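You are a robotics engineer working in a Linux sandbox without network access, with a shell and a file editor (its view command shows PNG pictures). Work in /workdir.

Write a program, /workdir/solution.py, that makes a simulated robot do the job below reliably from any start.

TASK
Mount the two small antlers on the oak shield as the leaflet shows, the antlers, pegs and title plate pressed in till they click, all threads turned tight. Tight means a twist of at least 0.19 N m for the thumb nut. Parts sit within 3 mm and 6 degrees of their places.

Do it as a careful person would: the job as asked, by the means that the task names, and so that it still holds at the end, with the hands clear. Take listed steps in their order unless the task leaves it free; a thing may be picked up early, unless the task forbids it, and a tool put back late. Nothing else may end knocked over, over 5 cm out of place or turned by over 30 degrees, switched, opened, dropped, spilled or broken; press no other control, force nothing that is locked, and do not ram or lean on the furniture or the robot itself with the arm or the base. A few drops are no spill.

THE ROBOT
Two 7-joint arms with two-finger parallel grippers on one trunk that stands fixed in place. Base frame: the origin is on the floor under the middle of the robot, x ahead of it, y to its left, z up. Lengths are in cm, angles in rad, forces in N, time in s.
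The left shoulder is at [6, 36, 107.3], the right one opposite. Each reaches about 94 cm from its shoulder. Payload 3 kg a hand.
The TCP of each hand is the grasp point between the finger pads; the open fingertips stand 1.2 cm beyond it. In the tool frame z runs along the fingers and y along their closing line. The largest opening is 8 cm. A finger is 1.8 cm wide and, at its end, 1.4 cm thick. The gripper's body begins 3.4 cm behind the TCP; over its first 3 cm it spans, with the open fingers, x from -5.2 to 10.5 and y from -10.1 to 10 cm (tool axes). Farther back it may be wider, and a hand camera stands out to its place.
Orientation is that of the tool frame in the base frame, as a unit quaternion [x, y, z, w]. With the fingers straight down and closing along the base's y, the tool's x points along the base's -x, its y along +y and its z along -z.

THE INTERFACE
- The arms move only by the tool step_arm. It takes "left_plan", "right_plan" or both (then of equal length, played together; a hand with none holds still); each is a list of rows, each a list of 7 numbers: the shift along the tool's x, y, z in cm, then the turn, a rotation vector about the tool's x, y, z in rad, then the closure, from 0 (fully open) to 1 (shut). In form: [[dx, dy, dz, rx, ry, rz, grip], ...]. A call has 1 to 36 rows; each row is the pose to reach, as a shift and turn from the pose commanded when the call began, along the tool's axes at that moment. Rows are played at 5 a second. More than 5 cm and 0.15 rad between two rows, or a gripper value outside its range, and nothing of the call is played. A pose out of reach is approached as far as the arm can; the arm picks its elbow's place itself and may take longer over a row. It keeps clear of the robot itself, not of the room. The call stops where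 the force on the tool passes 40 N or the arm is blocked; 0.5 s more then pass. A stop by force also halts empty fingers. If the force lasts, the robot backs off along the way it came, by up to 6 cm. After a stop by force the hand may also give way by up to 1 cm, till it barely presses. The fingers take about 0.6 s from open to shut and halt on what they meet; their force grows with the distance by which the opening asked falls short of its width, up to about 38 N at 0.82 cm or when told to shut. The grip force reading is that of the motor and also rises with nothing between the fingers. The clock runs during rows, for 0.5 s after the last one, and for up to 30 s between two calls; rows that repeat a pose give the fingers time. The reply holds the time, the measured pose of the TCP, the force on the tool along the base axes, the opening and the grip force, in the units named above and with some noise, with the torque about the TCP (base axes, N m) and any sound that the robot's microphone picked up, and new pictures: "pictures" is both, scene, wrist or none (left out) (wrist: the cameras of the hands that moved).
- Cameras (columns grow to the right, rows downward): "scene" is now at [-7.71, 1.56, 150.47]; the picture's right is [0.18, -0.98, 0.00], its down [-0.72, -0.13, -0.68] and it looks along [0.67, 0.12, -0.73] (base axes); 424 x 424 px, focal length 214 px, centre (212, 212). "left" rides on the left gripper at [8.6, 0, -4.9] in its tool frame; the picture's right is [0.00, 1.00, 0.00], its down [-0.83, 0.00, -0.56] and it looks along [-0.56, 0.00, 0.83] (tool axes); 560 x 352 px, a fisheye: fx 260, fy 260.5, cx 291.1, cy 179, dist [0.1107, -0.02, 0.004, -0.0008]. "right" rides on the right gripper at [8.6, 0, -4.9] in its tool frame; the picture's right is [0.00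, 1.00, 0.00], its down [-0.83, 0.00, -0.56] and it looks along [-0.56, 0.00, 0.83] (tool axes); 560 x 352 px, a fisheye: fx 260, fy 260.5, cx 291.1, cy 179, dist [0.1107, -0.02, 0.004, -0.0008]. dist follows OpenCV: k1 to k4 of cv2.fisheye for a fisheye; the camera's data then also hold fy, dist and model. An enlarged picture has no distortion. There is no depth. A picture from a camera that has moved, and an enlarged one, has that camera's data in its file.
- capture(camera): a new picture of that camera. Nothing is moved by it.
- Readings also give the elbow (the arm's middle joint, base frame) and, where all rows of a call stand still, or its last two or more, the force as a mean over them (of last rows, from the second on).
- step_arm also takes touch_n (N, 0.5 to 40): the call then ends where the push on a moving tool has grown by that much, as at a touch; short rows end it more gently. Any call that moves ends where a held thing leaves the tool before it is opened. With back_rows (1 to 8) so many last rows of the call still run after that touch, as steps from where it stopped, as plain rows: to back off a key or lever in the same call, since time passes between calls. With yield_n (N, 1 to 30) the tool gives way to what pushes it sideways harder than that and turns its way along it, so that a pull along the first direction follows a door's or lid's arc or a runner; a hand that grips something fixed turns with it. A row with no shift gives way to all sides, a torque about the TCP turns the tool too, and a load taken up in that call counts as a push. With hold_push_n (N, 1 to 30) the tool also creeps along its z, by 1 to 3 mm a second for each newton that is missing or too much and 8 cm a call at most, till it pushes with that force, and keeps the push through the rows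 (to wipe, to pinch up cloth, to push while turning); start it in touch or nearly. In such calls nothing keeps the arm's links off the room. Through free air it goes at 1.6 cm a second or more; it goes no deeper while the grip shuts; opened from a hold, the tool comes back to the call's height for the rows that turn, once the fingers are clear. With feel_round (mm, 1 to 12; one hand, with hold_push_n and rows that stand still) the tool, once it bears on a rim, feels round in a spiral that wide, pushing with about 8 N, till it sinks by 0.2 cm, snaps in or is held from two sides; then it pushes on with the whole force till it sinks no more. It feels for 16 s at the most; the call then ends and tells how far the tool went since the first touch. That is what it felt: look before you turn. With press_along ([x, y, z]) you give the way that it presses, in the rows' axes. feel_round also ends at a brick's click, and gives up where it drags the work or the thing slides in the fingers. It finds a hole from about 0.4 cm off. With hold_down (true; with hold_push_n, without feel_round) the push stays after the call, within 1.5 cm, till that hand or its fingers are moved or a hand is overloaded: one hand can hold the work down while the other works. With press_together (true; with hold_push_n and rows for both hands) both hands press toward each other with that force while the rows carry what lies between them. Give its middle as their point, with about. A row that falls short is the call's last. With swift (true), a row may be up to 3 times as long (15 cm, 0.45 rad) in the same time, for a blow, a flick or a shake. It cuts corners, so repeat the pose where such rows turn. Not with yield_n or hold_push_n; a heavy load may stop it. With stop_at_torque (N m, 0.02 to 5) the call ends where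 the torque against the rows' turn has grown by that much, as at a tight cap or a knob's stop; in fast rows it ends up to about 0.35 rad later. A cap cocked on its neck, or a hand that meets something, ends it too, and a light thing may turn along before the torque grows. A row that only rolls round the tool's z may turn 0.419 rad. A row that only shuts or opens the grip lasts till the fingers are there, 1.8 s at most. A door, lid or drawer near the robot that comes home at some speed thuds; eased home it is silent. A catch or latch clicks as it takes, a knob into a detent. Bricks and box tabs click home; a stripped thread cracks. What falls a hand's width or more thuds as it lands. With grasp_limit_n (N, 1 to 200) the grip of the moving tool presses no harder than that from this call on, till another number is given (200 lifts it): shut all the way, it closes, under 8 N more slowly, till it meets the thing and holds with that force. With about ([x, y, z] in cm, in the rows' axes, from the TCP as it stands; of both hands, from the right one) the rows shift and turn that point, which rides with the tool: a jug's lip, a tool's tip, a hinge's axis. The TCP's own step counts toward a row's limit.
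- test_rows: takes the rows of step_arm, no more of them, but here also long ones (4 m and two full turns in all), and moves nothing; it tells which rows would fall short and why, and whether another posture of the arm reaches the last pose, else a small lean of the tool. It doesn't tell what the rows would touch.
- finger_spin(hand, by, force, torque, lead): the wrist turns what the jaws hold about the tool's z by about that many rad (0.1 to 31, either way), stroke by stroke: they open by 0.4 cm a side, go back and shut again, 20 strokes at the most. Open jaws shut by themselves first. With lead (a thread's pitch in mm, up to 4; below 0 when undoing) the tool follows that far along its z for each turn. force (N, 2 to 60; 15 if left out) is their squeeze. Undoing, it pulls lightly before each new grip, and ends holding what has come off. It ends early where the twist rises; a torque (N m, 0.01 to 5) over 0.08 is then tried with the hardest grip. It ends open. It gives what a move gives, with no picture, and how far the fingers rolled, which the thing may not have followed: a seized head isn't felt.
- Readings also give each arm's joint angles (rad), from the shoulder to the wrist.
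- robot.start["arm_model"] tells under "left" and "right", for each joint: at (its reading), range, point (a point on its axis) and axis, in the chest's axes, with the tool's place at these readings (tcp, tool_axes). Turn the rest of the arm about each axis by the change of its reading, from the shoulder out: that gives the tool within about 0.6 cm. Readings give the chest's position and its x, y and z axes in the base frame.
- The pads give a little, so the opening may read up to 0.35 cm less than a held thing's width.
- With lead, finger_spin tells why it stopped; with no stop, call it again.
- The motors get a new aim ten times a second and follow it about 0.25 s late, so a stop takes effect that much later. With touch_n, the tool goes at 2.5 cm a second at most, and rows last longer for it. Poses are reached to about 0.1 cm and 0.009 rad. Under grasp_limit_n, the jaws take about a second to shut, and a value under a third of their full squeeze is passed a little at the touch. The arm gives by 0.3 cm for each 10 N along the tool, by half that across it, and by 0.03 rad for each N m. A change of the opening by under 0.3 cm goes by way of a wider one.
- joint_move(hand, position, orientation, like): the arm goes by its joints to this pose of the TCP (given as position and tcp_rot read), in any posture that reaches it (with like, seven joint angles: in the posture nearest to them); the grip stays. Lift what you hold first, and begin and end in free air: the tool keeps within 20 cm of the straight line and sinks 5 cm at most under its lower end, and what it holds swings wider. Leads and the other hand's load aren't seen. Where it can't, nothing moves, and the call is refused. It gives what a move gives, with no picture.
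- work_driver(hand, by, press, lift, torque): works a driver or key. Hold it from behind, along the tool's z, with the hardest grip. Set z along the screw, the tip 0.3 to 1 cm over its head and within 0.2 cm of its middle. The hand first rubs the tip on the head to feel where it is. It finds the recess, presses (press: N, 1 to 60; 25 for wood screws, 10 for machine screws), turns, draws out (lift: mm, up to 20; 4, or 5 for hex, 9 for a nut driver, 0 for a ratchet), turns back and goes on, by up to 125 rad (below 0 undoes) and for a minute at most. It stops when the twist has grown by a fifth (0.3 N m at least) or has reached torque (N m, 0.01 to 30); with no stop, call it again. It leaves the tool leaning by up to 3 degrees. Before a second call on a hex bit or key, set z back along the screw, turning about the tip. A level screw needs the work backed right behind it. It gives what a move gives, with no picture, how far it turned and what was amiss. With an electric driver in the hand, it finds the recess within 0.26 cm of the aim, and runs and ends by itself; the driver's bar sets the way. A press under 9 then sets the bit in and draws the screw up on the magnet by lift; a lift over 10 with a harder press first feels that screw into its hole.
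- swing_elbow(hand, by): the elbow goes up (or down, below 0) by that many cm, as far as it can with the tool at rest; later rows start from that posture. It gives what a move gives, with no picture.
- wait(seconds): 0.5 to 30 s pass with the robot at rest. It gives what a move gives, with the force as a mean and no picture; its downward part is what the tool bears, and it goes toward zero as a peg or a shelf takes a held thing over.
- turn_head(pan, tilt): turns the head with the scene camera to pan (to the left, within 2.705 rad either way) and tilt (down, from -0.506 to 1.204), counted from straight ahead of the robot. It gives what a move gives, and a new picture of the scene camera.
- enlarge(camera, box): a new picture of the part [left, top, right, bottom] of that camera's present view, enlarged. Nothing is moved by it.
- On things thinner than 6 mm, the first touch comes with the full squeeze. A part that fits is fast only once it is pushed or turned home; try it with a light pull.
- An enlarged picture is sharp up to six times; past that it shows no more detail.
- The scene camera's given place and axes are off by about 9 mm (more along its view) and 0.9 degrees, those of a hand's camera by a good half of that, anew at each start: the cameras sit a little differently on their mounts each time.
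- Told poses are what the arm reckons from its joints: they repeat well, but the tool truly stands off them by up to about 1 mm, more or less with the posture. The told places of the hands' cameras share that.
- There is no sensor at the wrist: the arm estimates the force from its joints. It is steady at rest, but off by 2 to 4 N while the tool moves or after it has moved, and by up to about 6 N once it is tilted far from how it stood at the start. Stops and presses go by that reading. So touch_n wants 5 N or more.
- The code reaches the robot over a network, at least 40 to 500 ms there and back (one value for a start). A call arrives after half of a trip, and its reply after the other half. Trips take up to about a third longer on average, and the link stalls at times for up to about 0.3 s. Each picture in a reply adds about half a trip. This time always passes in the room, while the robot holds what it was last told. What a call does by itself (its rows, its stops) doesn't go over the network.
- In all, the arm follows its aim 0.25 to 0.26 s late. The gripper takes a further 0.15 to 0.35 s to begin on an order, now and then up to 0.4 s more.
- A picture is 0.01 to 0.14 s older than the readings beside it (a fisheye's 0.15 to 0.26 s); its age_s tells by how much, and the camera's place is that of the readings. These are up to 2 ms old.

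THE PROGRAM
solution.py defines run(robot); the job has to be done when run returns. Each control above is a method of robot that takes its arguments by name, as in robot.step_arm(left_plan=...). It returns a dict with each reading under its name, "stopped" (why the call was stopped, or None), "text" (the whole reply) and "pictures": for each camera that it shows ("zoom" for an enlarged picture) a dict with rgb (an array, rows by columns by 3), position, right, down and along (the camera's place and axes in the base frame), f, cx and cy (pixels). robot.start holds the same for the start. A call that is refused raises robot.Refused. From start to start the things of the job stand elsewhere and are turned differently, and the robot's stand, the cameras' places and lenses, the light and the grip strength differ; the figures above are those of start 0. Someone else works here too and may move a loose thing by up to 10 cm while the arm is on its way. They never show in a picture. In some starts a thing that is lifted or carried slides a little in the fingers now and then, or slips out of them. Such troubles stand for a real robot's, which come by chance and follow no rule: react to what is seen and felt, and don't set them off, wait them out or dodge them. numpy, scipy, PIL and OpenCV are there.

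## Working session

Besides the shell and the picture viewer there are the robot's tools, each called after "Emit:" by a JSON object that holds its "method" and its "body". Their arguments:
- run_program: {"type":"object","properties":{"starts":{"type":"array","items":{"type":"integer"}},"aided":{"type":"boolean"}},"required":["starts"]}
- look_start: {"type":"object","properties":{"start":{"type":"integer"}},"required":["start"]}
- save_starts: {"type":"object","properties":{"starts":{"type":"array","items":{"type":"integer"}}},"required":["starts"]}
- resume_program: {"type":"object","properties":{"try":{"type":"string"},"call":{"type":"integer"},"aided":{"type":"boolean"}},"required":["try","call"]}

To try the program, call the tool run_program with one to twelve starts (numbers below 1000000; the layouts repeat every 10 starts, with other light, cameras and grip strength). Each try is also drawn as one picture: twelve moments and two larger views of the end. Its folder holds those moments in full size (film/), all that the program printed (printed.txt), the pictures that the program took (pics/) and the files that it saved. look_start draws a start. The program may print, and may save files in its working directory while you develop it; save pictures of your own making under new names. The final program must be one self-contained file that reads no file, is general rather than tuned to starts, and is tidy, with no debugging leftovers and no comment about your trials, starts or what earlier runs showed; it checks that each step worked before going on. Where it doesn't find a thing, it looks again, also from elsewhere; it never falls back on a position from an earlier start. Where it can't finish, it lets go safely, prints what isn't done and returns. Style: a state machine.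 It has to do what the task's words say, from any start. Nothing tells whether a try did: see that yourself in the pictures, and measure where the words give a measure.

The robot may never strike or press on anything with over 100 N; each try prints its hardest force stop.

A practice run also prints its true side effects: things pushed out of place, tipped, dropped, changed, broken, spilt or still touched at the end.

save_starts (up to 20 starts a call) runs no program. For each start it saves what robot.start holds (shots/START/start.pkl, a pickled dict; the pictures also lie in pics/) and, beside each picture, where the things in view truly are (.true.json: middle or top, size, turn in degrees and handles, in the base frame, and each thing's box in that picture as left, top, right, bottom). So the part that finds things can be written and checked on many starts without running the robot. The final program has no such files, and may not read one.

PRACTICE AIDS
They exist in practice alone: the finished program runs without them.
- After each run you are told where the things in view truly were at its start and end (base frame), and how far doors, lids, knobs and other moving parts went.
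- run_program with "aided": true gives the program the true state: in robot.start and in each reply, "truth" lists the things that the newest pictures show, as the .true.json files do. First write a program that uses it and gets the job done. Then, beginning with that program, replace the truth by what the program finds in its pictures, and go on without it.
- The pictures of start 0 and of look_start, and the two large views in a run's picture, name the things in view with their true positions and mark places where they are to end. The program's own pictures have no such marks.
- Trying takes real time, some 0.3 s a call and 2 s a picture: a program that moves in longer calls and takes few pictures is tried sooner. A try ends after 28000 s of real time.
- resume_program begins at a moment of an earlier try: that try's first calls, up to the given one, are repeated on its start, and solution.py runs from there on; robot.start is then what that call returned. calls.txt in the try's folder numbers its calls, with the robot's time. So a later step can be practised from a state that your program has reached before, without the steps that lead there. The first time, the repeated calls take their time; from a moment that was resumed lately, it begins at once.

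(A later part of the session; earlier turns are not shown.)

Emit:
{"method": "run_program", "body": {"starts": [21,22,23,24,25,26], "aided": true}}

```text
start 21: the program ran to its end; ended at 377 s after 206 calls; force stops 0; side effects: none; picture: runs/018_start21/film.png
truly, at the start (base frame, cm): oak shield middle [81.3, 17.2, 77.5], turned -87.0 degrees; backing pad middle [61.1, 41.3, 75.8], turned -87.0 degrees; walnut block middle [78.4, 42.3, 75.7], turned -86.0 degrees; leather cover middle [70.0, 41.7, 75.8], turned -87.0 degrees; thick washer middle [63.1, -2.5, 76.5], turned 180.0 degrees; thick washer middle [63.1, -8.3, 76.5], turned 180.0 degrees; brass collar middle [63.1, -15.0, 76.6], turned 180.0 degrees; brass collar middle [63.1, -21.8, 76.6], turned 180.0 degrees; thumb nut middle [64.0, 24.1, 74.8], turned 166.0 degrees; thumb nut middle [82.3, -2.3, 74.8], turned 9.0 degrees; forked antler middle [91.3, 43.3, 74.9], turned -172.0 degrees; three-point antler middle [87.3, -15.3, 74.8], turned -8.0 degrees; title plate middle [74.4, -21.2, 75.0], turned 26.0 degrees; hanging peg middle [58.1, 1.2, 76.9], turned -157.0 degrees; hanging peg middle [69.6, -27.2, 76.9], turned -122.0 degrees; hanging peg middle [74.4, -1.8, 76.9], turned 162.0 degrees
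truly, at the end (base frame, cm): oak shield middle [75.7, 19.5, 77.5], turned -106.0 degrees; backing pad middle [81.0, 18.0, 76.2], turned -107.0 degrees; walnut block middle [81.0, 18.0, 78.2], turned -107.0 degrees; leather cover middle [70.1, 41.7, 75.8], turned -87.0 degrees; thick washer middle [63.1, -2.5, 76.5], turned 180.0 degrees; thick washer middle [63.1, -8.3, 76.5], turned 180.0 degrees; brass collar middle [63.1, -15.0, 76.6], turned 180.0 degrees; brass collar middle [63.1, -21.8, 76.6], turned 180.0 degrees; thumb nut middle [60.0, 20.2, 74.8], turned 167.0 degrees; thumb nut middle [82.3, -2.3, 74.8], turned 9.0 degrees; forked antler middle [88.5, 21.8, 83.3], turned -104.0 degrees; three-point antler middle [85.3, 10.7, 83.3], turned -109.0 degrees; title plate middle [74.4, -21.2, 75.0], turned 26.0 degrees; hanging peg middle [58.1, 1.2, 76.9], turned -157.0 degrees; hanging peg middle [69.6, -27.2, 76.9], turned -122.0 degrees; hanging peg middle [74.4, -1.8, 76.9], turned 162.0 degrees
134 forked.insert insert: the forked antler cannot be brought over its place
205 end.finish all parts are mounted
real 374 pics 73

start 22: the program ran to its end; ended at 400 s after 194 calls; force stops 0; side effects: none; picture: runs/018_start22/film.png
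truly, at the start (base frame, cm): oak shield middle [71.6, 24.2, 77.5], turned -85.0 degrees; backing pad middle [62.4, 57.1, 75.8], turned -94.0 degrees; walnut block middle [79.4, 61.0, 75.7], turned 90.0 degrees; leather cover middle [71.4, 56.5, 75.8], turned -94.0 degrees; thick washer middle [62.7, 5.5, 76.5], turned -179.0 degrees; thick washer middle [62.7, -0.3, 76.5], turned -179.0 degrees; brass collar middle [62.8, -7.0, 76.6], turned -179.0 degrees; brass collar middle [62.9, -13.8, 76.6], turned -179.0 degrees; thumb nut middle [54.8, 28.0, 74.8], turned -35.0 degrees; thumb nut middle [56.3, 6.2, 74.8], turned -26.0 degrees; forked antler middle [91.3, 53.3, 74.9], turned -172.0 degrees; three-point antler middle [87.3, -5.3, 74.8], turned -8.0 degrees; title plate middle [74.0, -12.3, 74.8], turned 111.0 degrees; hanging peg middle [56.3, -2.8, 76.9], turned -50.0 degrees; hanging peg middle [90.2, 9.7, 76.9], turned 150.0 degrees; hanging peg middle [74.7, 3.2, 76.9], turned 133.0 degrees
truly, at the end (base frame, cm): oak shield middle [71.6, 24.2, 77.5], turned -85.0 degrees; backing pad middle [77.1, 24.6, 76.2], turned -85.0 degrees; walnut block middle [77.1, 24.6, 78.2], turned -85.0 degrees; leather cover middle [71.4, 56.5, 75.8], turned -94.0 degrees; thick washer middle [62.7, 5.5, 76.5], turned -179.0 degrees; thick washer middle [62.7, -0.3, 76.5], turned -179.0 degrees; brass collar middle [62.8, -7.0, 76.6], turned -179.0 degrees; brass collar middle [62.9, -13.8, 76.6], turned -179.0 degrees; thumb nut middle [54.8, 28.0, 74.8], turned -35.0 degrees; thumb nut middle [56.3, 6.2, 74.8], turned -26.0 degrees; forked antler middle [87.3, 30.6, 78.5], turned 136.0 degrees; three-point antler middle [87.3, -5.3, 74.8], turned -8.0 degrees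; title plate middle [74.0, -12.3, 74.8], turned 111.0 degrees; hanging peg middle [56.3, -2.8, 76.9], turned -50.0 degrees; hanging peg middle [90.2, 9.7, 76.9], turned 150.0 degrees; hanging peg middle [74.7, 3.2, 76.9], turned 133.0 degrees
69 block.insert insert: stopped in row 10 (left hand): the held thing left the tool; the commanded pose is now the measured on
132 forked.insert insert: the forked antler has left the hand
192 forked.choose the forked antler is nowhere to be seen
192 forked.finish not mounted: forked antler, three-point antler
real 350 pics 73

start 23: the program ran to its end; ended at 348 s after 169 calls; force stops 0; side effects: none; picture: runs/018_start23/film.png
truly, at the start (base frame, cm): oak shield middle [71.6, 29.3, 77.5], turned -92.0 degrees; backing pad middle [60.1, 55.2, 75.8], turned -81.0 degrees; walnut block middle [78.3, 61.0, 75.7], turned 86.0 degrees; leather cover middle [69.0, 56.6, 75.8], turned -81.0 degrees; thick washer middle [63.2, 7.9, 76.5], turned 177.0 degrees; thick washer middle [63.0, 2.1, 76.5], turned 177.0 degrees; brass collar middle [62.7, -4.6, 76.6], turned 177.0 degrees; brass collar middle [62.3, -11.4, 76.6], turned 177.0 degrees; thumb nut middle [75.9, -5.6, 74.8], turned -81.0 degrees; thumb nut middle [56.0, -7.4, 74.8], turned 151.0 degrees; forked antler middle [91.3, 53.3, 74.9], turned -172.0 degrees; three-point antler middle [87.3, -5.3, 74.8], turned -8.0 degrees; title plate middle [90.2, 13.6, 74.8], turned -47.0 degrees; hanging peg middle [62.9, 13.7, 76.9], turned -108.0 degrees; hanging peg middle [55.4, 23.2, 76.9], turned 119.0 degrees; hanging peg middle [76.4, 13.9, 76.9], turned 106.0 degrees
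truly, at the end (base frame, cm): oak shield middle [71.6, 29.3, 77.5], turned -92.0 degrees; backing pad middle [77.1, 29.1, 76.2], turned -92.0 degrees; walnut block middle [77.0, 29.1, 78.2], turned 88.0 degrees; leather cover middle [69.0, 56.6, 75.8], turned -81.0 degrees; thick washer middle [63.2, 7.9, 76.5], turned 177.0 degrees; thick washer middle [63.0, 2.1, 76.5], turned 177.0 degrees; brass collar middle [62.7, -4.6, 76.6], turned 177.0 degrees; brass collar middle [62.3, -11.4, 76.6], turned 177.0 degrees; thumb nut middle [75.9, -5.6, 74.8], turned -81.0 degrees; thumb nut middle [56.0, -7.4, 74.8], turned 151.0 degrees; forked antler middle [83.6, 34.6, 82.9], turned -92.0 degrees; three-point antler middle [87.3, -5.3, 74.8], turned -8.0 degrees; title plate middle [90.2, 13.6, 74.8], turned -47.0 degrees; hanging peg middle [62.9, 13.7, 76.9], turned -108.0 degrees; hanging peg middle [55.4, 23.2, 76.9], turned 119.0 degrees; hanging peg middle [76.4, 13.9, 76.9], turned 106.0 degrees
106 forked.check check: the forked antler does not sit right
167 forked.choose the forked antler is nowhere to be seen
167 forked.finish not mounted: forked antler, three-point antler
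real 331 pics 65

start 24: the program ran to its end; ended at 344 s after 166 calls; force stops 0; side effects: none; picture: runs/018_start24/film.png
truly, at the start (base frame, cm): oak shield middle [75.2, 22.7, 77.5], turned 173.0 degrees; backing pad middle [58.6, 48.5, 75.8], turned -90.0 degrees; walnut block middle [76.7, 48.4, 75.7], turned -99.0 degrees; leather cover middle [67.6, 48.5, 75.8], turned -90.0 degrees; thick washer middle [63.5, 3.2, 76.5], turned 179.0 degrees; thick washer middle [63.4, -2.6, 76.5], turned 179.0 degrees; brass collar middle [63.2, -9.3, 76.6], turned 179.0 degrees; brass collar middle [63.1, -16.1, 76.6], turned 179.0 degrees; thumb nut middle [93.3, 24.7, 74.8], turned -96.0 degrees; thumb nut middle [76.3, -11.5, 74.8], turned -134.0 degrees; forked antler middle [91.3, 48.3, 74.9], turned -172.0 degrees; three-point antler middle [87.3, -10.3, 74.8], turned -8.0 degrees; title plate middle [68.9, -14.7, 75.6], turned -91.0 degrees; hanging peg middle [92.8, 12.1, 76.9], turned -25.0 degrees; hanging peg middle [55.4, -4.8, 76.9], turned 154.0 degrees; hanging peg middle [61.4, -22.8, 76.9], turned -119.0 degrees
truly, at the end (base frame, cm): oak shield middle [75.2, 22.7, 77.5], turned 173.0 degrees; backing pad middle [74.6, 17.2, 76.2], turned -7.0 degrees; walnut block middle [74.5, 17.3, 78.2], turned 173.0 degrees; leather cover middle [67.6, 48.5, 75.8], turned -90.0 degrees; thick washer middle [63.5, 3.2, 76.5], turned 179.0 degrees; thick washer middle [63.4, -2.6, 76.5], turned 179.0 degrees; brass collar middle [63.2, -9.3, 76.6], turned 179.0 degrees; brass collar middle [63.1, -16.1, 76.6], turned 179.0 degrees; thumb nut middle [93.3, 24.7, 74.8], turned -96.0 degrees; thumb nut middle [76.3, -11.5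, 74.8], turned -134.0 degrees; forked antler middle [79.4, 11.6, 77.4], turned -165.0 degrees; three-point antler middle [87.3, -10.3, 74.8], turned -8.0 degrees; title plate middle [68.9, -14.7, 75.6], turned -91.0 degrees; hanging peg middle [92.8, 12.1, 76.9], turned -25.0 degrees; hanging peg middle [55.4, -4.8, 76.9], turned 154.0 degrees; hanging peg middle [61.4, -22.8, 76.9], turned -119.0 degrees
103 forked.insert insert: the forked antler is not in the hand as it was
164 forked.choose the forked antler is nowhere to be seen
164 forked.finish not mounted: forked antler, three-point antler
real 323 pics 63

start 25: the program ran to its end; ended at 365 s after 173 calls; force stops 0; side effects: none; picture: runs/018_start25/film.png
truly, at the start (base frame, cm): oak shield middle [74.5, 17.2, 77.5], turned -90.0 degrees; backing pad middle [61.1, 41.1, 75.8], turned -89.0 degrees; walnut block middle [79.4, 44.5, 75.7], turned -92.0 degrees; leather cover middle [70.1, 41.3, 75.8], turned -89.0 degrees; thick washer middle [61.5, -1.2, 76.5], turned -176.0 degrees; thick washer middle [61.9, -7.0, 76.5], turned -176.0 degrees; brass collar middle [62.4, -13.7, 76.6], turned -176.0 degrees; brass collar middle [62.9, -20.5, 76.6], turned -176.0 degrees; thumb nut middle [55.2, -23.7, 74.8], turned 144.0 degrees; thumb nut middle [74.8, -10.3, 74.8], turned 87.0 degrees; forked antler middle [91.3, 43.3, 74.9], turned -172.0 degrees; three-point antler middle [87.3, -15.3, 74.8], turned -8.0 degrees; title plate middle [64.3, -27.1, 74.8], turned 175.0 degrees; hanging peg middle [57.2, 22.2, 76.9], turned -20.0 degrees; hanging peg middle [78.1, 0.3, 76.9], turned 86.0 degrees; hanging peg middle [82.5, -1.0, 76.9], turned -85.0 degrees
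truly, at the end (base frame, cm): oak shield middle [74.5, 17.2, 77.5], turned -90.0 degrees; backing pad middle [80.0, 17.1, 76.2], turned -91.0 degrees; walnut block middle [80.0, 17.1, 78.2], turned -90.0 degrees; leather cover middle [70.1, 41.3, 75.8], turned -89.0 degrees; thick washer middle [61.5, -1.2, 76.5], turned -176.0 degrees; thick washer middle [61.9, -7.0, 76.5], turned -176.0 degrees; brass collar middle [62.4, -13.7, 76.6], turned -176.0 degrees; brass collar middle [62.9, -20.5, 76.6], turned -176.0 degrees; thumb nut middle [55.2, -23.7, 74.8], turned 144.0 degrees; thumb nut middle [74.8, -10.3, 74.8], turned 87.0 degrees; forked antler middle [82.8, 53.9, 77.2], turned 142.0 degrees; three-point antler middle [87.3, -15.3, 74.8], turned -8.0 degrees; title plate middle [64.3, -27.1, 74.8], turned 175.0 degrees; hanging peg middle [57.2, 22.2, 76.9], turned -20.0 degrees; hanging peg middle [78.1, 0.3, 76.9], turned 86.0 degrees; hanging peg middle [82.5, -1.0, 76.9], turned -85.0 degrees
89 forked.insert insert: stopped in row 8 (left hand): the held thing left the tool; the commanded pose is now the measured one
172 forked.finish not mounted: forked antler, three-point antler
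real 328 pics 64

start 26: the program ran to its end; ended at 396 s after 226 calls; force stops 0; side effects: none; picture: runs/018_start26/film.png
truly, at the start (base frame, cm): oak shield middle [73.2, 21.3, 77.5], turned -90.0 degrees; backing pad middle [59.6, 48.5, 75.8], turned -90.0 degrees; walnut block middle [77.0, 51.2, 75.7], turned -93.0 degrees; leather cover middle [68.6, 48.6, 75.8], turned -90.0 degrees; thick washer middle [63.1, 2.5, 76.5], turned 180.0 degrees; thick washer middle [63.1, -3.3, 76.5], turned 180.0 degrees; brass collar middle [63.1, -10.0, 76.6], turned 180.0 degrees; brass collar middle [63.1, -16.8, 76.6], turned 180.0 degrees; thumb nut middle [90.8, 25.2, 74.8], turned 147.0 degrees; thumb nut middle [76.3, 2.6, 74.8], turned -160.0 degrees; forked antler middle [91.3, 48.3, 74.9], turned -172.0 degrees; three-point antler middle [87.3, -10.3, 74.8], turned -8.0 degrees; title plate middle [68.9, -15.3, 75.6], turned -90.0 degrees; hanging peg middle [56.8, -12.9, 76.9], turned -85.0 degrees; hanging peg middle [57.6, -20.9, 76.9], turned 7.0 degrees; hanging peg middle [76.3, -13.4, 76.9], turned -139.0 degrees
truly, at the end (base frame, cm): oak shield middle [73.2, 21.3, 77.5], turned -90.0 degrees; backing pad middle [78.6, 21.4, 76.2], turned -90.0 degrees; walnut block middle [78.6, 21.4, 78.2], turned -90.0 degrees; leather cover middle [68.6, 48.6, 75.8], turned -90.0 degrees; thick washer middle [63.1, 2.5, 76.5], turned 180.0 degrees; thick washer middle [63.1, -3.3, 76.5], turned 180.0 degrees; brass collar middle [63.1, -10.0, 76.6], turned 180.0 degrees; brass collar middle [63.1, -16.8, 76.6], turned 180.0 degrees; thumb nut middle [90.9, 25.4, 74.8], turned 149.0 degrees; thumb nut middle [76.3,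 2.6, 74.8], turned -160.0 degrees; forked antler middle [85.5, 41.8, 77.0], turned 72.0 degrees; three-point antler middle [87.3, -10.3, 74.8], turned -8.0 degrees; title plate middle [68.9, -15.3, 75.6], turned -90.0 degrees; hanging peg middle [56.8, -12.9, 76.9], turned -85.0 degrees; hanging peg middle [57.6, -20.9, 76.9], turned 7.0 degrees; hanging peg middle [76.3, -13.4, 76.9], turned -139.0 degrees
136 forked.insert insert: as it is held, the forked antler does not go to its place
225 forked.finish not mounted: forked antler, three-point antler
real 408 pics 78
```

```bash
cd /workdir; ls; ls dev runs; wc -l dev/s*.py
```

```text
dev
pics
runs
shots
solution.py
start0
tab.py
dev:
ba1.py
c1.py
c2.py
c3.py
c4.py
cal13.pkl
cal7.pkl
cal7.py
cal7b.py
cal7c.py
col.pkl
dbg.py
e1.py
e10.py
e11.py
e12.py
e2.py
e3.py
e4.py
e5.py
e6.py
e7.py
e8.py
e9.py
lg.py
lib0.py
lm.py
lz.py
m1.py
m2.py
m3.py
m4.py
m5.py
m6.py
m7.py
m8.py
maps.py
mk.py
mk.sh
mont.py
off.py
p1.py
p2.py
p3.py
p4.py
p5.py
pr.py
s1_base.py
s2_shapes.py
s2b_kit.py
s3_vision.py
s3b_scan.py
s4_arm.py
s5_plan.py
s6_bench.py
s7_job.py
t1.py
t2.py
t3.py
t4.py
t5.py
t6.py
t7.py
t8.py
t9.py
ten.pkl
text.pkl
u1.py
u2.py
u3.py
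u4.py
u5.py
u6.py
u7.py
xlib.py

runs:
002_start1
003_start1
004_start1
005_start1
006_start1
007_start7
008_start0
009_start0
010_start0
011_start0
012_start1
013_start10
013_start11
013_start12
013_start13
013_start14
013_start15
013_start16
013_start17
013_start18
013_start19
014_start0
015_start13
016_start20
017_start20
018_start21
018_start22
018_start23
018_start24
018_start25
018_start26
   85 dev/s1_base.py
  201 dev/s2_shapes.py
  169 dev/s2b_kit.py
  298 dev/s3_vision.py
  100 dev/s3b_scan.py
  138 dev/s4_arm.py
  294 dev/s5_plan.py
  245 dev/s6_bench.py
  421 dev/s7_job.py
 1951 total
```

```bash
cd /workdir/dev; cat s1_base.py s2_shapes.py s2b_kit.py
```

```text
import re
from functools import cached_property, lru_cache
from itertools import chain, islice, product

import numpy as np
import cv2
from numpy.linalg import norm
from scipy.interpolate import CubicSpline
from scipy.ndimage import distance_transform_edt, maximum_filter
from scipy.optimize import least_squares
from scipy.spatial import ConvexHull
from scipy.spatial.transform import Rotation

# ---------------------------------------------------------------- geometry

UP = np.array([0.0, 0.0, 1.0])
DOWN = np.diag([-1.0, 1.0, -1.0])


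def unit(v):
    v = np.asarray(v, float)
    return v / np.maximum(norm(v, axis=-1, keepdims=True), 1e-12)


def rot(x=0.0, y=0.0, z=0.0):
    return cv2.Rodrigues(np.array([x, y, z], float))[0]


def rotvec(R):
    return Rotation.from_matrix(R).as_rotvec()


def frame(p=(0, 0, 0), R=np.eye(3)):
    T = np.eye(4)
    T[:3, :3], T[:3, 3] = R, p
    return T


def flat(x, y, z, yaw=0.0):
    return frame((x, y, z), rot(z=yaw))


def twist(v):
    return frame(v[:3], rot(*v[3:]))


def inv(T):
    return frame(-T[:3, :3].T @ T[:3, 3], T[:3, :3].T)


def apply(T, P):
    return np.asarray(P, float) @ T[:3, :3].T + T[:3, 3]


def shifted(T, d):
    return frame(T[:3, 3] + np.asarray(d, float), T[:3, :3])


def yaw_of(T):
    return float(np.arctan2(T[1, 0], T[0, 0]))


def tilt_of(T):
    return float(np.arccos(np.clip(T[2, 2], -1, 1)))


def lying(T, z):
    """The pose T made level at the height z."""
    return flat(T[0, 3], T[1, 3], z, yaw_of(T))


def wrap(a):
    return (a + np.pi) % (2 * np.pi) - np.pi


def swing(a, b):
    """The smallest rotation that takes direction a to direction b."""
    axis = np.cross(a, b)
    return rot(*(unit(axis) * np.arctan2(norm(axis), np.dot(a, b))))


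def gap(A, B):
    """Distance and angle between two poses."""
    return norm(A[:3, 3] - B[:3, 3]), norm(rotvec(A[:3, :3].T @ B[:3, :3]))


# ---------------------------------------------------------------- shapes

def circle(r, x=0.0, y=0.0, n=32):
    a = np.arange(n) * 2 * np.pi / n
    return np.c_[x + r * np.cos(a), y + r * np.sin(a)]


def oblong(a, b, r=0.0, x=0.0, y=0.0):
    """Outline of a rectangle with half sides a and b and corners of radius r."""
    points = []
    for k, (sx, sy) in enumerate([(1, 1), (-1, 1), (-1, -1), (1, -1)]):
        for t in (np.linspace(0, 1, 7) if r else [0.5]):
            angle = (k + t) * np.pi / 2
            points.append((x + sx * (a - r) + r * np.cos(angle), y + sy * (b - r) + r * np.sin(angle)))
    return np.array(points)


def along(outline, step, least=20):
    """Evenly spread points on a closed outline, and the directions there."""
    a = np.asarray(outline, float)
    d = np.roll(a, -1, 0) - a
    length = norm(d, axis=1)
    ends = np.cumsum(length)
    n = max(least, int(ends[-1] / step))
    s = (np.arange(n) + 0.5) * ends[-1] / n
    k = np.searchsorted(ends, s)
    return a[k] + d[k] * (1 - (ends[k] - s) / length[k])[:, None], unit(d[k])


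def grid(low, high, step):
    return np.stack(np.meshgrid(*[np.arange(a, b, step) for a, b in zip(low, high)], indexing='ij'), -1)


def spread(rows, n):
    """At most n of the rows, evenly taken."""
    return rows if len(rows) <= n else rows[(np.arange(n) * 0.618034 % 1 * len(rows)).astype(int)]


def level(points, z):
    points = np.reshape(points, (-1, 2))
    return np.c_[points, np.full(len(points), float(z))]


class Shape:
    """What a kind of thing looks like and what room it takes, in its own frame."""

    def __init__(self, colour=None, turns=1):
        self.colour = colour
        self.turns = turns                  # how many turns about its z look alike; 0 if it is round
        self.edges = np.zeros((0, 13))      # point, tangent, both faces' normals, weight
        self.rings = np.zeros((0, 9))       # middle, axis, radius, slope, weight
        self.balls = np.zeros((0, 4))       # solid spheres, which hide its own edges behind them
        self.pieces = []                    # surface points of its convex pieces
        self.openings = []                  # outlines of the holes that one sees through
        self.ups = [UP]                     # its directions that can point up when it lies, the usual one first

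    @cached_property
    def body(self):
        return np.vstack(self.pieces)

    @cached_property
    def middle(self):
        return (self.body.min(0) + self.body.max(0)) / 2

    @cached_property
    def radius(self):
        return float(norm(self.body - self.middle, axis=1).max())

    @cached_property
    def hulls(self):
        """The corners and the bounding planes of each piece."""
        hulls = [ConvexHull(piece) for piece in self.pieces]
        return [(h.points[h.vertices], np.unique(h.equations.round(3), axis=0)) for h in hulls]

    def rim(self, outline, z, face=1, weight=1.0, step=0.3):
        """The upper (face 1) or lower (face -1) edge of an upright wall."""
        p, t = along(outline, step)
        n = len(p)
        rows = np.c_[level(p, z), level(t, 0), np.tile(UP * face, (n, 1)),
                     level(t[:, ::-1] * [1, -1], 0), np.full(n, weight)]
        self.edges = np.vstack([self.edges, rows])

    def hole(self, outline, z, weight=1.0, step=0.15, face=1):
        self.rim(outline[::-1], z, face, weight, step)

    def line(self, a, b, first, second, weight=1.0, n=16):
        a, b = np.array(a, float), np.array(b, float)
        p = a + np.linspace(0.06, 0.94, n)[:, None] * (b - a)
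        self.edges = np.vstack([self.edges, np.c_[p, np.tile(np.r_[unit(b - a), first, second, weight], (n, 1))]])

    def prism(self, outline, low, high, step=0.7):
        wall = np.vstack([along(outline, step, 8)[0], outline[::1 + len(outline) // 20]])
        cap = [p for p in grid(wall.min(0) + step, wall.max(0), 1.4 * step).reshape(-1, 2)
               if cv2.pointPolygonTest(outline.astype(np.float32), tuple(map(float, p)), False) > 0]
        levels = np.linspace(low, high, 2 + int((high - low) / step))
        self.pieces.append(np.vstack([level(wall, z) for z in levels] + [level(cap, high)]))

    def lathe(self, profile, x=0.0, y=0.0, weight=1.0, step=0.15):
        """The side of an upright turned shape with a profile of (height, radius)."""
        for (z0, r0), (z1, r1) in zip(profile[:-1], profile[1:]):
            n = int(round((z1 - z0) / step))
            for t in (np.arange(n) + 0.5) / max(n, 1):
                row = [x, y, z0 + t * (z1 - z0), 0, 0, 1, r0 + t * (r1 - r0), (r1 - r0) / (z1 - z0), weight]
                self.rings = np.vstack([self.rings, row])

    def tube(self, knots, weight=1.0, each=6):
        """A smooth tapering tube through knots of (x, y, z, radius)."""
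        spline = CubicSpline(np.arange(len(knots)), np.asarray(knots, float))
        s = np.linspace(0, len(knots) - 1, each * (len(knots) - 1) + 1)
        p, d = spline(s), spline(s, 1)
        speed = norm(d[:, :3], axis=1)
        self.rings = np.vstack([self.rings, np.c_[p[:, :3], unit(d[:, :3]), p[:, 3], d[:, 3] / speed,
                                                  np.full(len(s), weight)]])
        self.balls = np.vstack([self.balls, p])
        for k in range(0, len(s) - 1, each):
            self.pieces.append(np.vstack([q[:3] + q[3] * level(circle(1, n=8), 0) @ swing(UP, unit(t[:3])).T
                                          for q, t in zip(p[k:k + each + 1:2], d[k::2])]))

    def contour(self, eye):
        """Points and tangents of the edges seen from eye, with weights that are 0 where hidden."""
        e, r = self.edges, self.rings
        view = unit(eye - e[:, :3])
        seen = np.maximum((view * e[:, 6:9]).sum(1), (view * e[:, 9:12]).sum(1)) > 0.06
        points, tangents, weights = [e[:, :3]], [e[:, 3:6]], [e[:, 12] * seen]
        w = eye - r[:, :3]
        height = (w * r[:, 3:6]).sum(1)
        across = w - height[:, None] * r[:, 3:6]
        cos = (r[:, 6] + r[:, 7] * height) / np.maximum(norm(across, axis=1), 1e-6)
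        seen, cos = np.abs(cos) < 0.97, np.clip(cos, -1, 1)[:, None]
        u = unit(across)
        for side in (-1, 1):
            out = cos * u + side * np.sqrt(1 - cos ** 2) * np.cross(r[:, 3:6], u)
            p = r[:, :3] + r[:, 6:7] * out
            points.append(p)
            tangents.append(unit(np.cross(out - r[:, 7:8] * r[:, 3:6], eye - p)))
            weights.append(r[:, 8] * seen)
        points, tangents, weights = np.vstack(points), np.vstack(tangents), np.concatenate(weights)
        if len(self.balls):
            to = self.balls[:, :3] - eye
            rays = points - eye
            far = norm(rays, axis=1, keepdims=True)
            depth = (rays / far) @ to.T
            miss = (to ** 2).sum(1) - depth ** 2 + np.maximum(depth - far, 0) ** 2
            weights = weights * ~(miss < (0.9 * self.balls[:, 3]) ** 2).any(1)
        return points, tangents, weights

    def pierce(self, points, rays, margin=0.0):
        """The shares of their lengths at which rays from the points enter and leave it; 1 and 0 if they miss."""
        first, last = np.ones(len(points)), np.zeros(len(points))
        t = np.clip(((self.middle - points) * rays).sum(1) / (rays ** 2).sum(1), 0, 1)
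        near = np.flatnonzero(norm(points + t[:, None] * rays - self.middle, axis=1) < self.radius + margin)
        for _, planes in self.hulls if len(near) else ():
            rate = rays[near] @ planes[:, :3].T + 1e-9
            cut = (margin - planes[:, 3] - points[near] @ planes[:, :3].T) / rate
            enter, leave = np.where(rate < 0, cut, 0).max(1), np.where(rate > 0, cut, 1).min(1)
            hit = enter < leave
            first[near[hit]] = np.minimum(first[near[hit]], enter[hit])
            last[near[hit]] = np.maximum(last[near[hit]], leave[hit])
        return first, last

    def hides(self, T, points, eye, margin):
        """Which of the points it hides from eye when it stands at T."""
        first, last = self.pierce(apply(inv(T), points), (eye - points) @ T[:3, :3], margin)
        return first < last

    def heights(self, T, xy, margin=0.0):
        """The heights of its underside and its top over places xy; high and low where it is not."""
        low, tall = -20.0, 200.0
        first, last = self.pierce(apply(inv(T), level(xy, low)), np.tile(tall * T[2, :3], (len(xy), 1)), margin)
        return low + tall * first, low + tall * last

    def alike(self, T):
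        """The poses that look the same as T."""
        n = self.turns or 24
        return [T @ flat(0, 0, 0, 2 * np.pi * k / n) for k in range(n)]

    def apart(self, A, B):
        """How far its points lie apart between two poses, as far as one can tell."""
        points = spread(self.body, 12)
        return min(norm(apply(A, points) - apply(T, points), axis=1).max() for T in self.alike(B))

    def resting(self, up):
        """Its pose on a support at height 0 when its own direction up points upward."""
        R = swing(unit(up), UP) if up[2] > -0.999 else DOWN
        return frame((0, 0, -(self.body @ R[2]).min()), R)

    def stencil(self, T):
        """Points on its top with the height of its underside there, and points just beside it."""
        body = apply(T, self.body)
        low, high = body.min(0)[:2] - 1.3, body.max(0)[:2] + 1.3
        xy = grid(low, high, 0.15)
        under, top = (h.reshape(xy.shape[:2]) for h in self.heights(T, xy.reshape(-1, 2)))
        mask = top > under
        for outline in self.openings if T[2, 2] ** 2 > 0.9 else ():
            outline = apply(T, outline)[:, :2]
            mask &= norm(xy - outline.mean(0), axis=2) > norm(outline[0] - outline.mean(0))
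        away, nearest = distance_transform_edt(~mask, 0.15, return_indices=True)
        inner = np.dstack([xy, top, under])[distance_transform_edt(mask, 0.15) > 0.25]
        outer = np.dstack([xy, maximum_filter(top, 5)[tuple(nearest)]])[(away > 0.45) & (away < 0.8)]
        return spread(inner, 70), spread(outer, 50)
# ---------------------------------------------------------------- the kit, in cm

TABLE = 74.0
FACE = 2.0
STUDS = [(-6.2, 6.3), (6.2, 6.3)]
STUD_TOP = 7.0
THREAD = 0.6        # how far a nut has to be screwed down
PEG_HOLES = [(-6.2, -3.7), (6.2, -3.7), (0.0, -7.2)]
PLATE_HOLES = [(-2.8, 0.0), (2.8, 0.0)]
BOSSES = [(-2.25, 0.0), (2.25, 0.0)]
SHIELD_HALF = [(0, -11.7), (4.1, -10.3), (7.5, -8.0), (9.9, -4.8), (11.15, -1.0), (11.45, 4.0),
               (11.45, 10.2), (9.5, 12.0), (4.0, 12.9), (0, 13.2)]
PEG_PROFILE = [(0.0, 0.48), (1.2, 0.48), (1.21, 0.9), (1.8, 0.9), (2.25, 0.63), (4.1, 0.66),
               (4.6, 1.2), (5.4, 1.2), (5.65, 0.95), (5.8, 0.4)]
BEAM = [(0.0, 0.0, 1.0, 1.2), (0.12, 0.25, 1.98, 1.1), (0.91, 0.98, 3.57, 1.05), (2.58, 2.45, 4.98, 0.97),
        (5.04, 4.7, 6.04, 0.93), (7.22, 8.27, 7.0, 0.75), (6.81, 11.9, 8.21, 0.48), (6.1, 13.4, 8.8, 0.17)]
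TINE = [(4.2, 6.45, 6.6, 0.6), (3.5, 8.2, 6.9, 0.45), (2.66, 10.09, 7.09, 0.17)]
BROW = [(0.8, 2.7, 4.5, 0.55), (0.4, 3.9, 4.9, 0.42), (0.1, 5.1, 5.0, 0.17)]
TENON = (0.48, 1.85)
LETTERING = np.array([[' .:+#'.index(shade) for shade in row] for row in (     # on the plate, in cells of 1 by 1.5 mm
    '  .......  ...    ..   ....                              ',
    ' .++:::+#+:#++++:++::::+#+:. .+++#::++..:.:+:...:++::.   ',
    ' .##:..+#::##+#+:+#+:..:#:.   +#+#+:#+....+#:   .###+.   ',
    ' .##:..+#::####+.::++:.:#:    +#:+#:##:...+#:   .####+.  ',
    ' .++...:+::++:++:::::..:+:.  .:+:++.:++::..::::.:++::+:  ',
    '                  ..                                     ')], np.float32)


def make_shield():
    s = Shape('oak')
    outline = np.array(SHIELD_HALF + [(-x, y) for x, y in SHIELD_HALF[-2:0:-1]])
    s.rim(outline, FACE, step=0.4)
    s.rim(outline, 0.0, -1, 0.3, 0.8)
    for x, y in PEG_HOLES:
        s.hole(circle(0.52, x, y), FACE)
    for x, y in PLATE_HOLES:
        s.hole(circle(0.26, x, y), FACE, 0.6)
    s.prism(outline, 0, FACE, 1.0)
    for x, y in STUDS:
        s.lathe([(FACE + 0.2, 0.3), (STUD_TOP - 0.1, 0.3)], x, y, 0.7, 0.2)
        s.prism(circle(0.3, x, y, 8), FACE, STUD_TOP)
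    return s


def make_sheet(colour, a, b, r, thick, windows=()):
    s = Shape(colour, 2)
    outline = oblong(a, b, r)
    s.rim(outline, thick)
    s.rim(outline, 0.0, -1, 0.4, 0.5)
    for x, _ in STUDS:
        s.hole(circle(0.355, x), thick, 2.0, 0.08)
    for x, _ in windows:
        s.hole(circle(1.13, x), thick, 1.0, 0.2)
    s.prism(outline, 0, thick)
    return s


def make_block():
    s = Shape('walnut', 2)
    outline = oblong(8.08, 2.48, 1.65)
    s.rim(outline, 2.36, 1, 0.6)
    s.rim(outline, 0.15, -1, 0.3, 0.5)
    for x, _ in STUDS:
        s.hole(circle(0.35, x), 2.4, 2.0, 0.08)
    for x, _ in BOSSES:
        s.hole(oblong(0.52, 0.52, 0, x), 3.55, 2.0, 0.12)
        s.prism(circle(1.05, x), 2.4, 3.55)
    s.prism(outline, 0, 2.4)
    s.ups += [(0, 1, 0), -UP]
    return s


def make_ring(colour, outer, inner, thick):
    s = Shape(colour, 0)
    s.rim(circle(outer, n=64), thick, step=0.12)
    s.rim(circle(outer, n=64), 0.0, -1, 0.25, 0.15)
    s.hole(circle(inner, n=48), thick, step=0.1)
    s.prism(circle(outer), 0, thick)
    s.openings.append(level(circle(inner), thick))
    return s


def make_nut():
    s = Shape('brass', 0)
    s.rim(circle(1.17, n=64), 1.6, step=0.12)
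    s.rim(circle(1.2, n=64), 0.62, -1, 0.6, 0.15)
    s.hole(circle(0.3), 1.6, 1.5, 0.07)
    s.lathe([(0.65, 1.21), (1.5, 1.21)], weight=0.6)
    s.prism(circle(1.22), 0.6, 1.6)
    s.prism(circle(0.7), 0, 0.6)
    s.ups += [(0, 0.77, 0.64), (0, 1, 0), -UP]
    return s


def make_plate():
    s = Shape('gilt', 2)
    s.rim(oblong(3.59, 1.19), 1.7, step=0.12)
    s.prism(oblong(3.6, 1.2), 1.2, 1.7)
    for x, _ in PLATE_HOLES:
        s.prism(circle(0.22, x, 0, 8), 0, 1.2)
    s.ups += [(0, 0.775, 0.632), (0, -0.775, 0.632), -UP]
    return s


def make_peg():
    s = Shape('walnut', 0)
    s.lathe(PEG_PROFILE, step=0.1)
    s.rim(circle(0.48), 0.0, -1, 0.3, 0.1)
    s.rim(circle(0.9), 1.2, -1, 1.5, 0.1)
    s.rim(circle(1.2), 4.6, -1, 0.6, 0.2)
    s.rim(circle(1.17), 5.5, 1, 0.2, 0.2)
    s.balls = np.array([(0, 0, z, r) for z, r in ((1.7, 0.75), (2.3, 0.63), (2.9, 0.64), (3.5, 0.65), (4.1, 0.7))]
                       + [(x, y, 5.0, 0.55) for x, y in circle(0.62, n=12)]
                       + [(x, y, 1.5, 0.32) for x, y in circle(0.58, n=14)] + [(0, 0, 5.0, 0.85)])
    for r, low, high in ((0.48, 0, 1.2), (0.9, 1.2, 2.0), (0.66, 2.0, 4.4), (1.2, 4.4, 5.7)):
        s.prism(circle(r, n=12), low, high)
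    s.ups += [(0, 0.996, 0.088)]
    return s


def make_antler(side, tines):
    """side is 1 for the antler that spreads toward its own +x, -1 for its mirror image."""
    s = Shape('bone')
    for knots in [BEAM] + tines:
        s.tube(np.array(knots) * [side, 1, 1, 1])
    h, length = TENON
    sides = [np.array(n, float) for n in ((1, 0, 0), (0, 1, 0), (-1, 0, 0), (0, -1, 0))]
    for a, b in zip(sides, sides[1:] + sides[:1]):
        corner = h * (a + b)
        s.line(corner - length * UP, corner, a, b, 2.0, 20)
        s.line(corner - length * UP, h * (a - b) - length * UP, a, -UP, 2.0, 10)
    s.balls = np.vstack([s.balls, [(x, y, 0.25, 0.45) for x, y in circle(1.15, n=20)]])
    s.prism(oblong(h, h), -length, 0)
    s.prism(circle(1.55), 0, 0.7)
    s.ups = [(x * side, y, z) for x, y, z in ((0.284, -0.673, 0.683), (0.75, -0.56, 0.33), (0.38, 0.16, -0.91),
                                              (-0.05, 0.56, -0.83), (-0.68, 0.72, -0.1))]
    return s


def make_board():
    s = Shape('pine')
    outline = oblong(12.5, 5.5, 0.4)
    s.rim(outline, 1.6, step=0.4)
    s.rim(outline, 0.0, -1, 0.3, 0.8)
    for x, r in ((-9.5, 0.57), (-4.0, 0.57), (1.5, 0.57), (5.0, 0.33), (10.6, 0.33)):
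        s.hole(circle(r, x, 3.0), 1.6)
    s.prism(outline, 0, 1.6)
    s.prism(oblong(12.0, 0.7, 0, 0, -2.8), 1.6, 2.3)
    return s


def make_tray():
    s = Shape('pine', 2)
    s.rim(oblong(10.0, 7.5), 0.4, step=0.4)
    s.prism(oblong(10.0, 7.5), 0, 0.4)
    for x in (-4.5, 4.5):
        s.rim(oblong(0.4, 7.5, 0, x), 1.6, 1, 0.5)
        s.prism(oblong(0.4, 7.5, 0, x), 0.4, 1.6)
    return s


SHAPES = {
    'shield': make_shield(), 'board': make_board(), 'tray': make_tray(),
    'pad': make_sheet('felt', 9.3, 3.0, 2.05, 0.5), 'cover': make_sheet('oak', 8.1, 2.5, 1.65, 0.4, BOSSES),
    'block': make_block(), 'washer': make_ring('steel', 1.25, 0.335, 0.4),
    'collar': make_ring('brass', 1.74, 1.11, 0.6), 'nut': make_nut(), 'plate': make_plate(), 'peg': make_peg(),
    'forked antler': make_antler(-1, [TINE]), 'three-point antler': make_antler(1, [TINE, BROW]),
}
```

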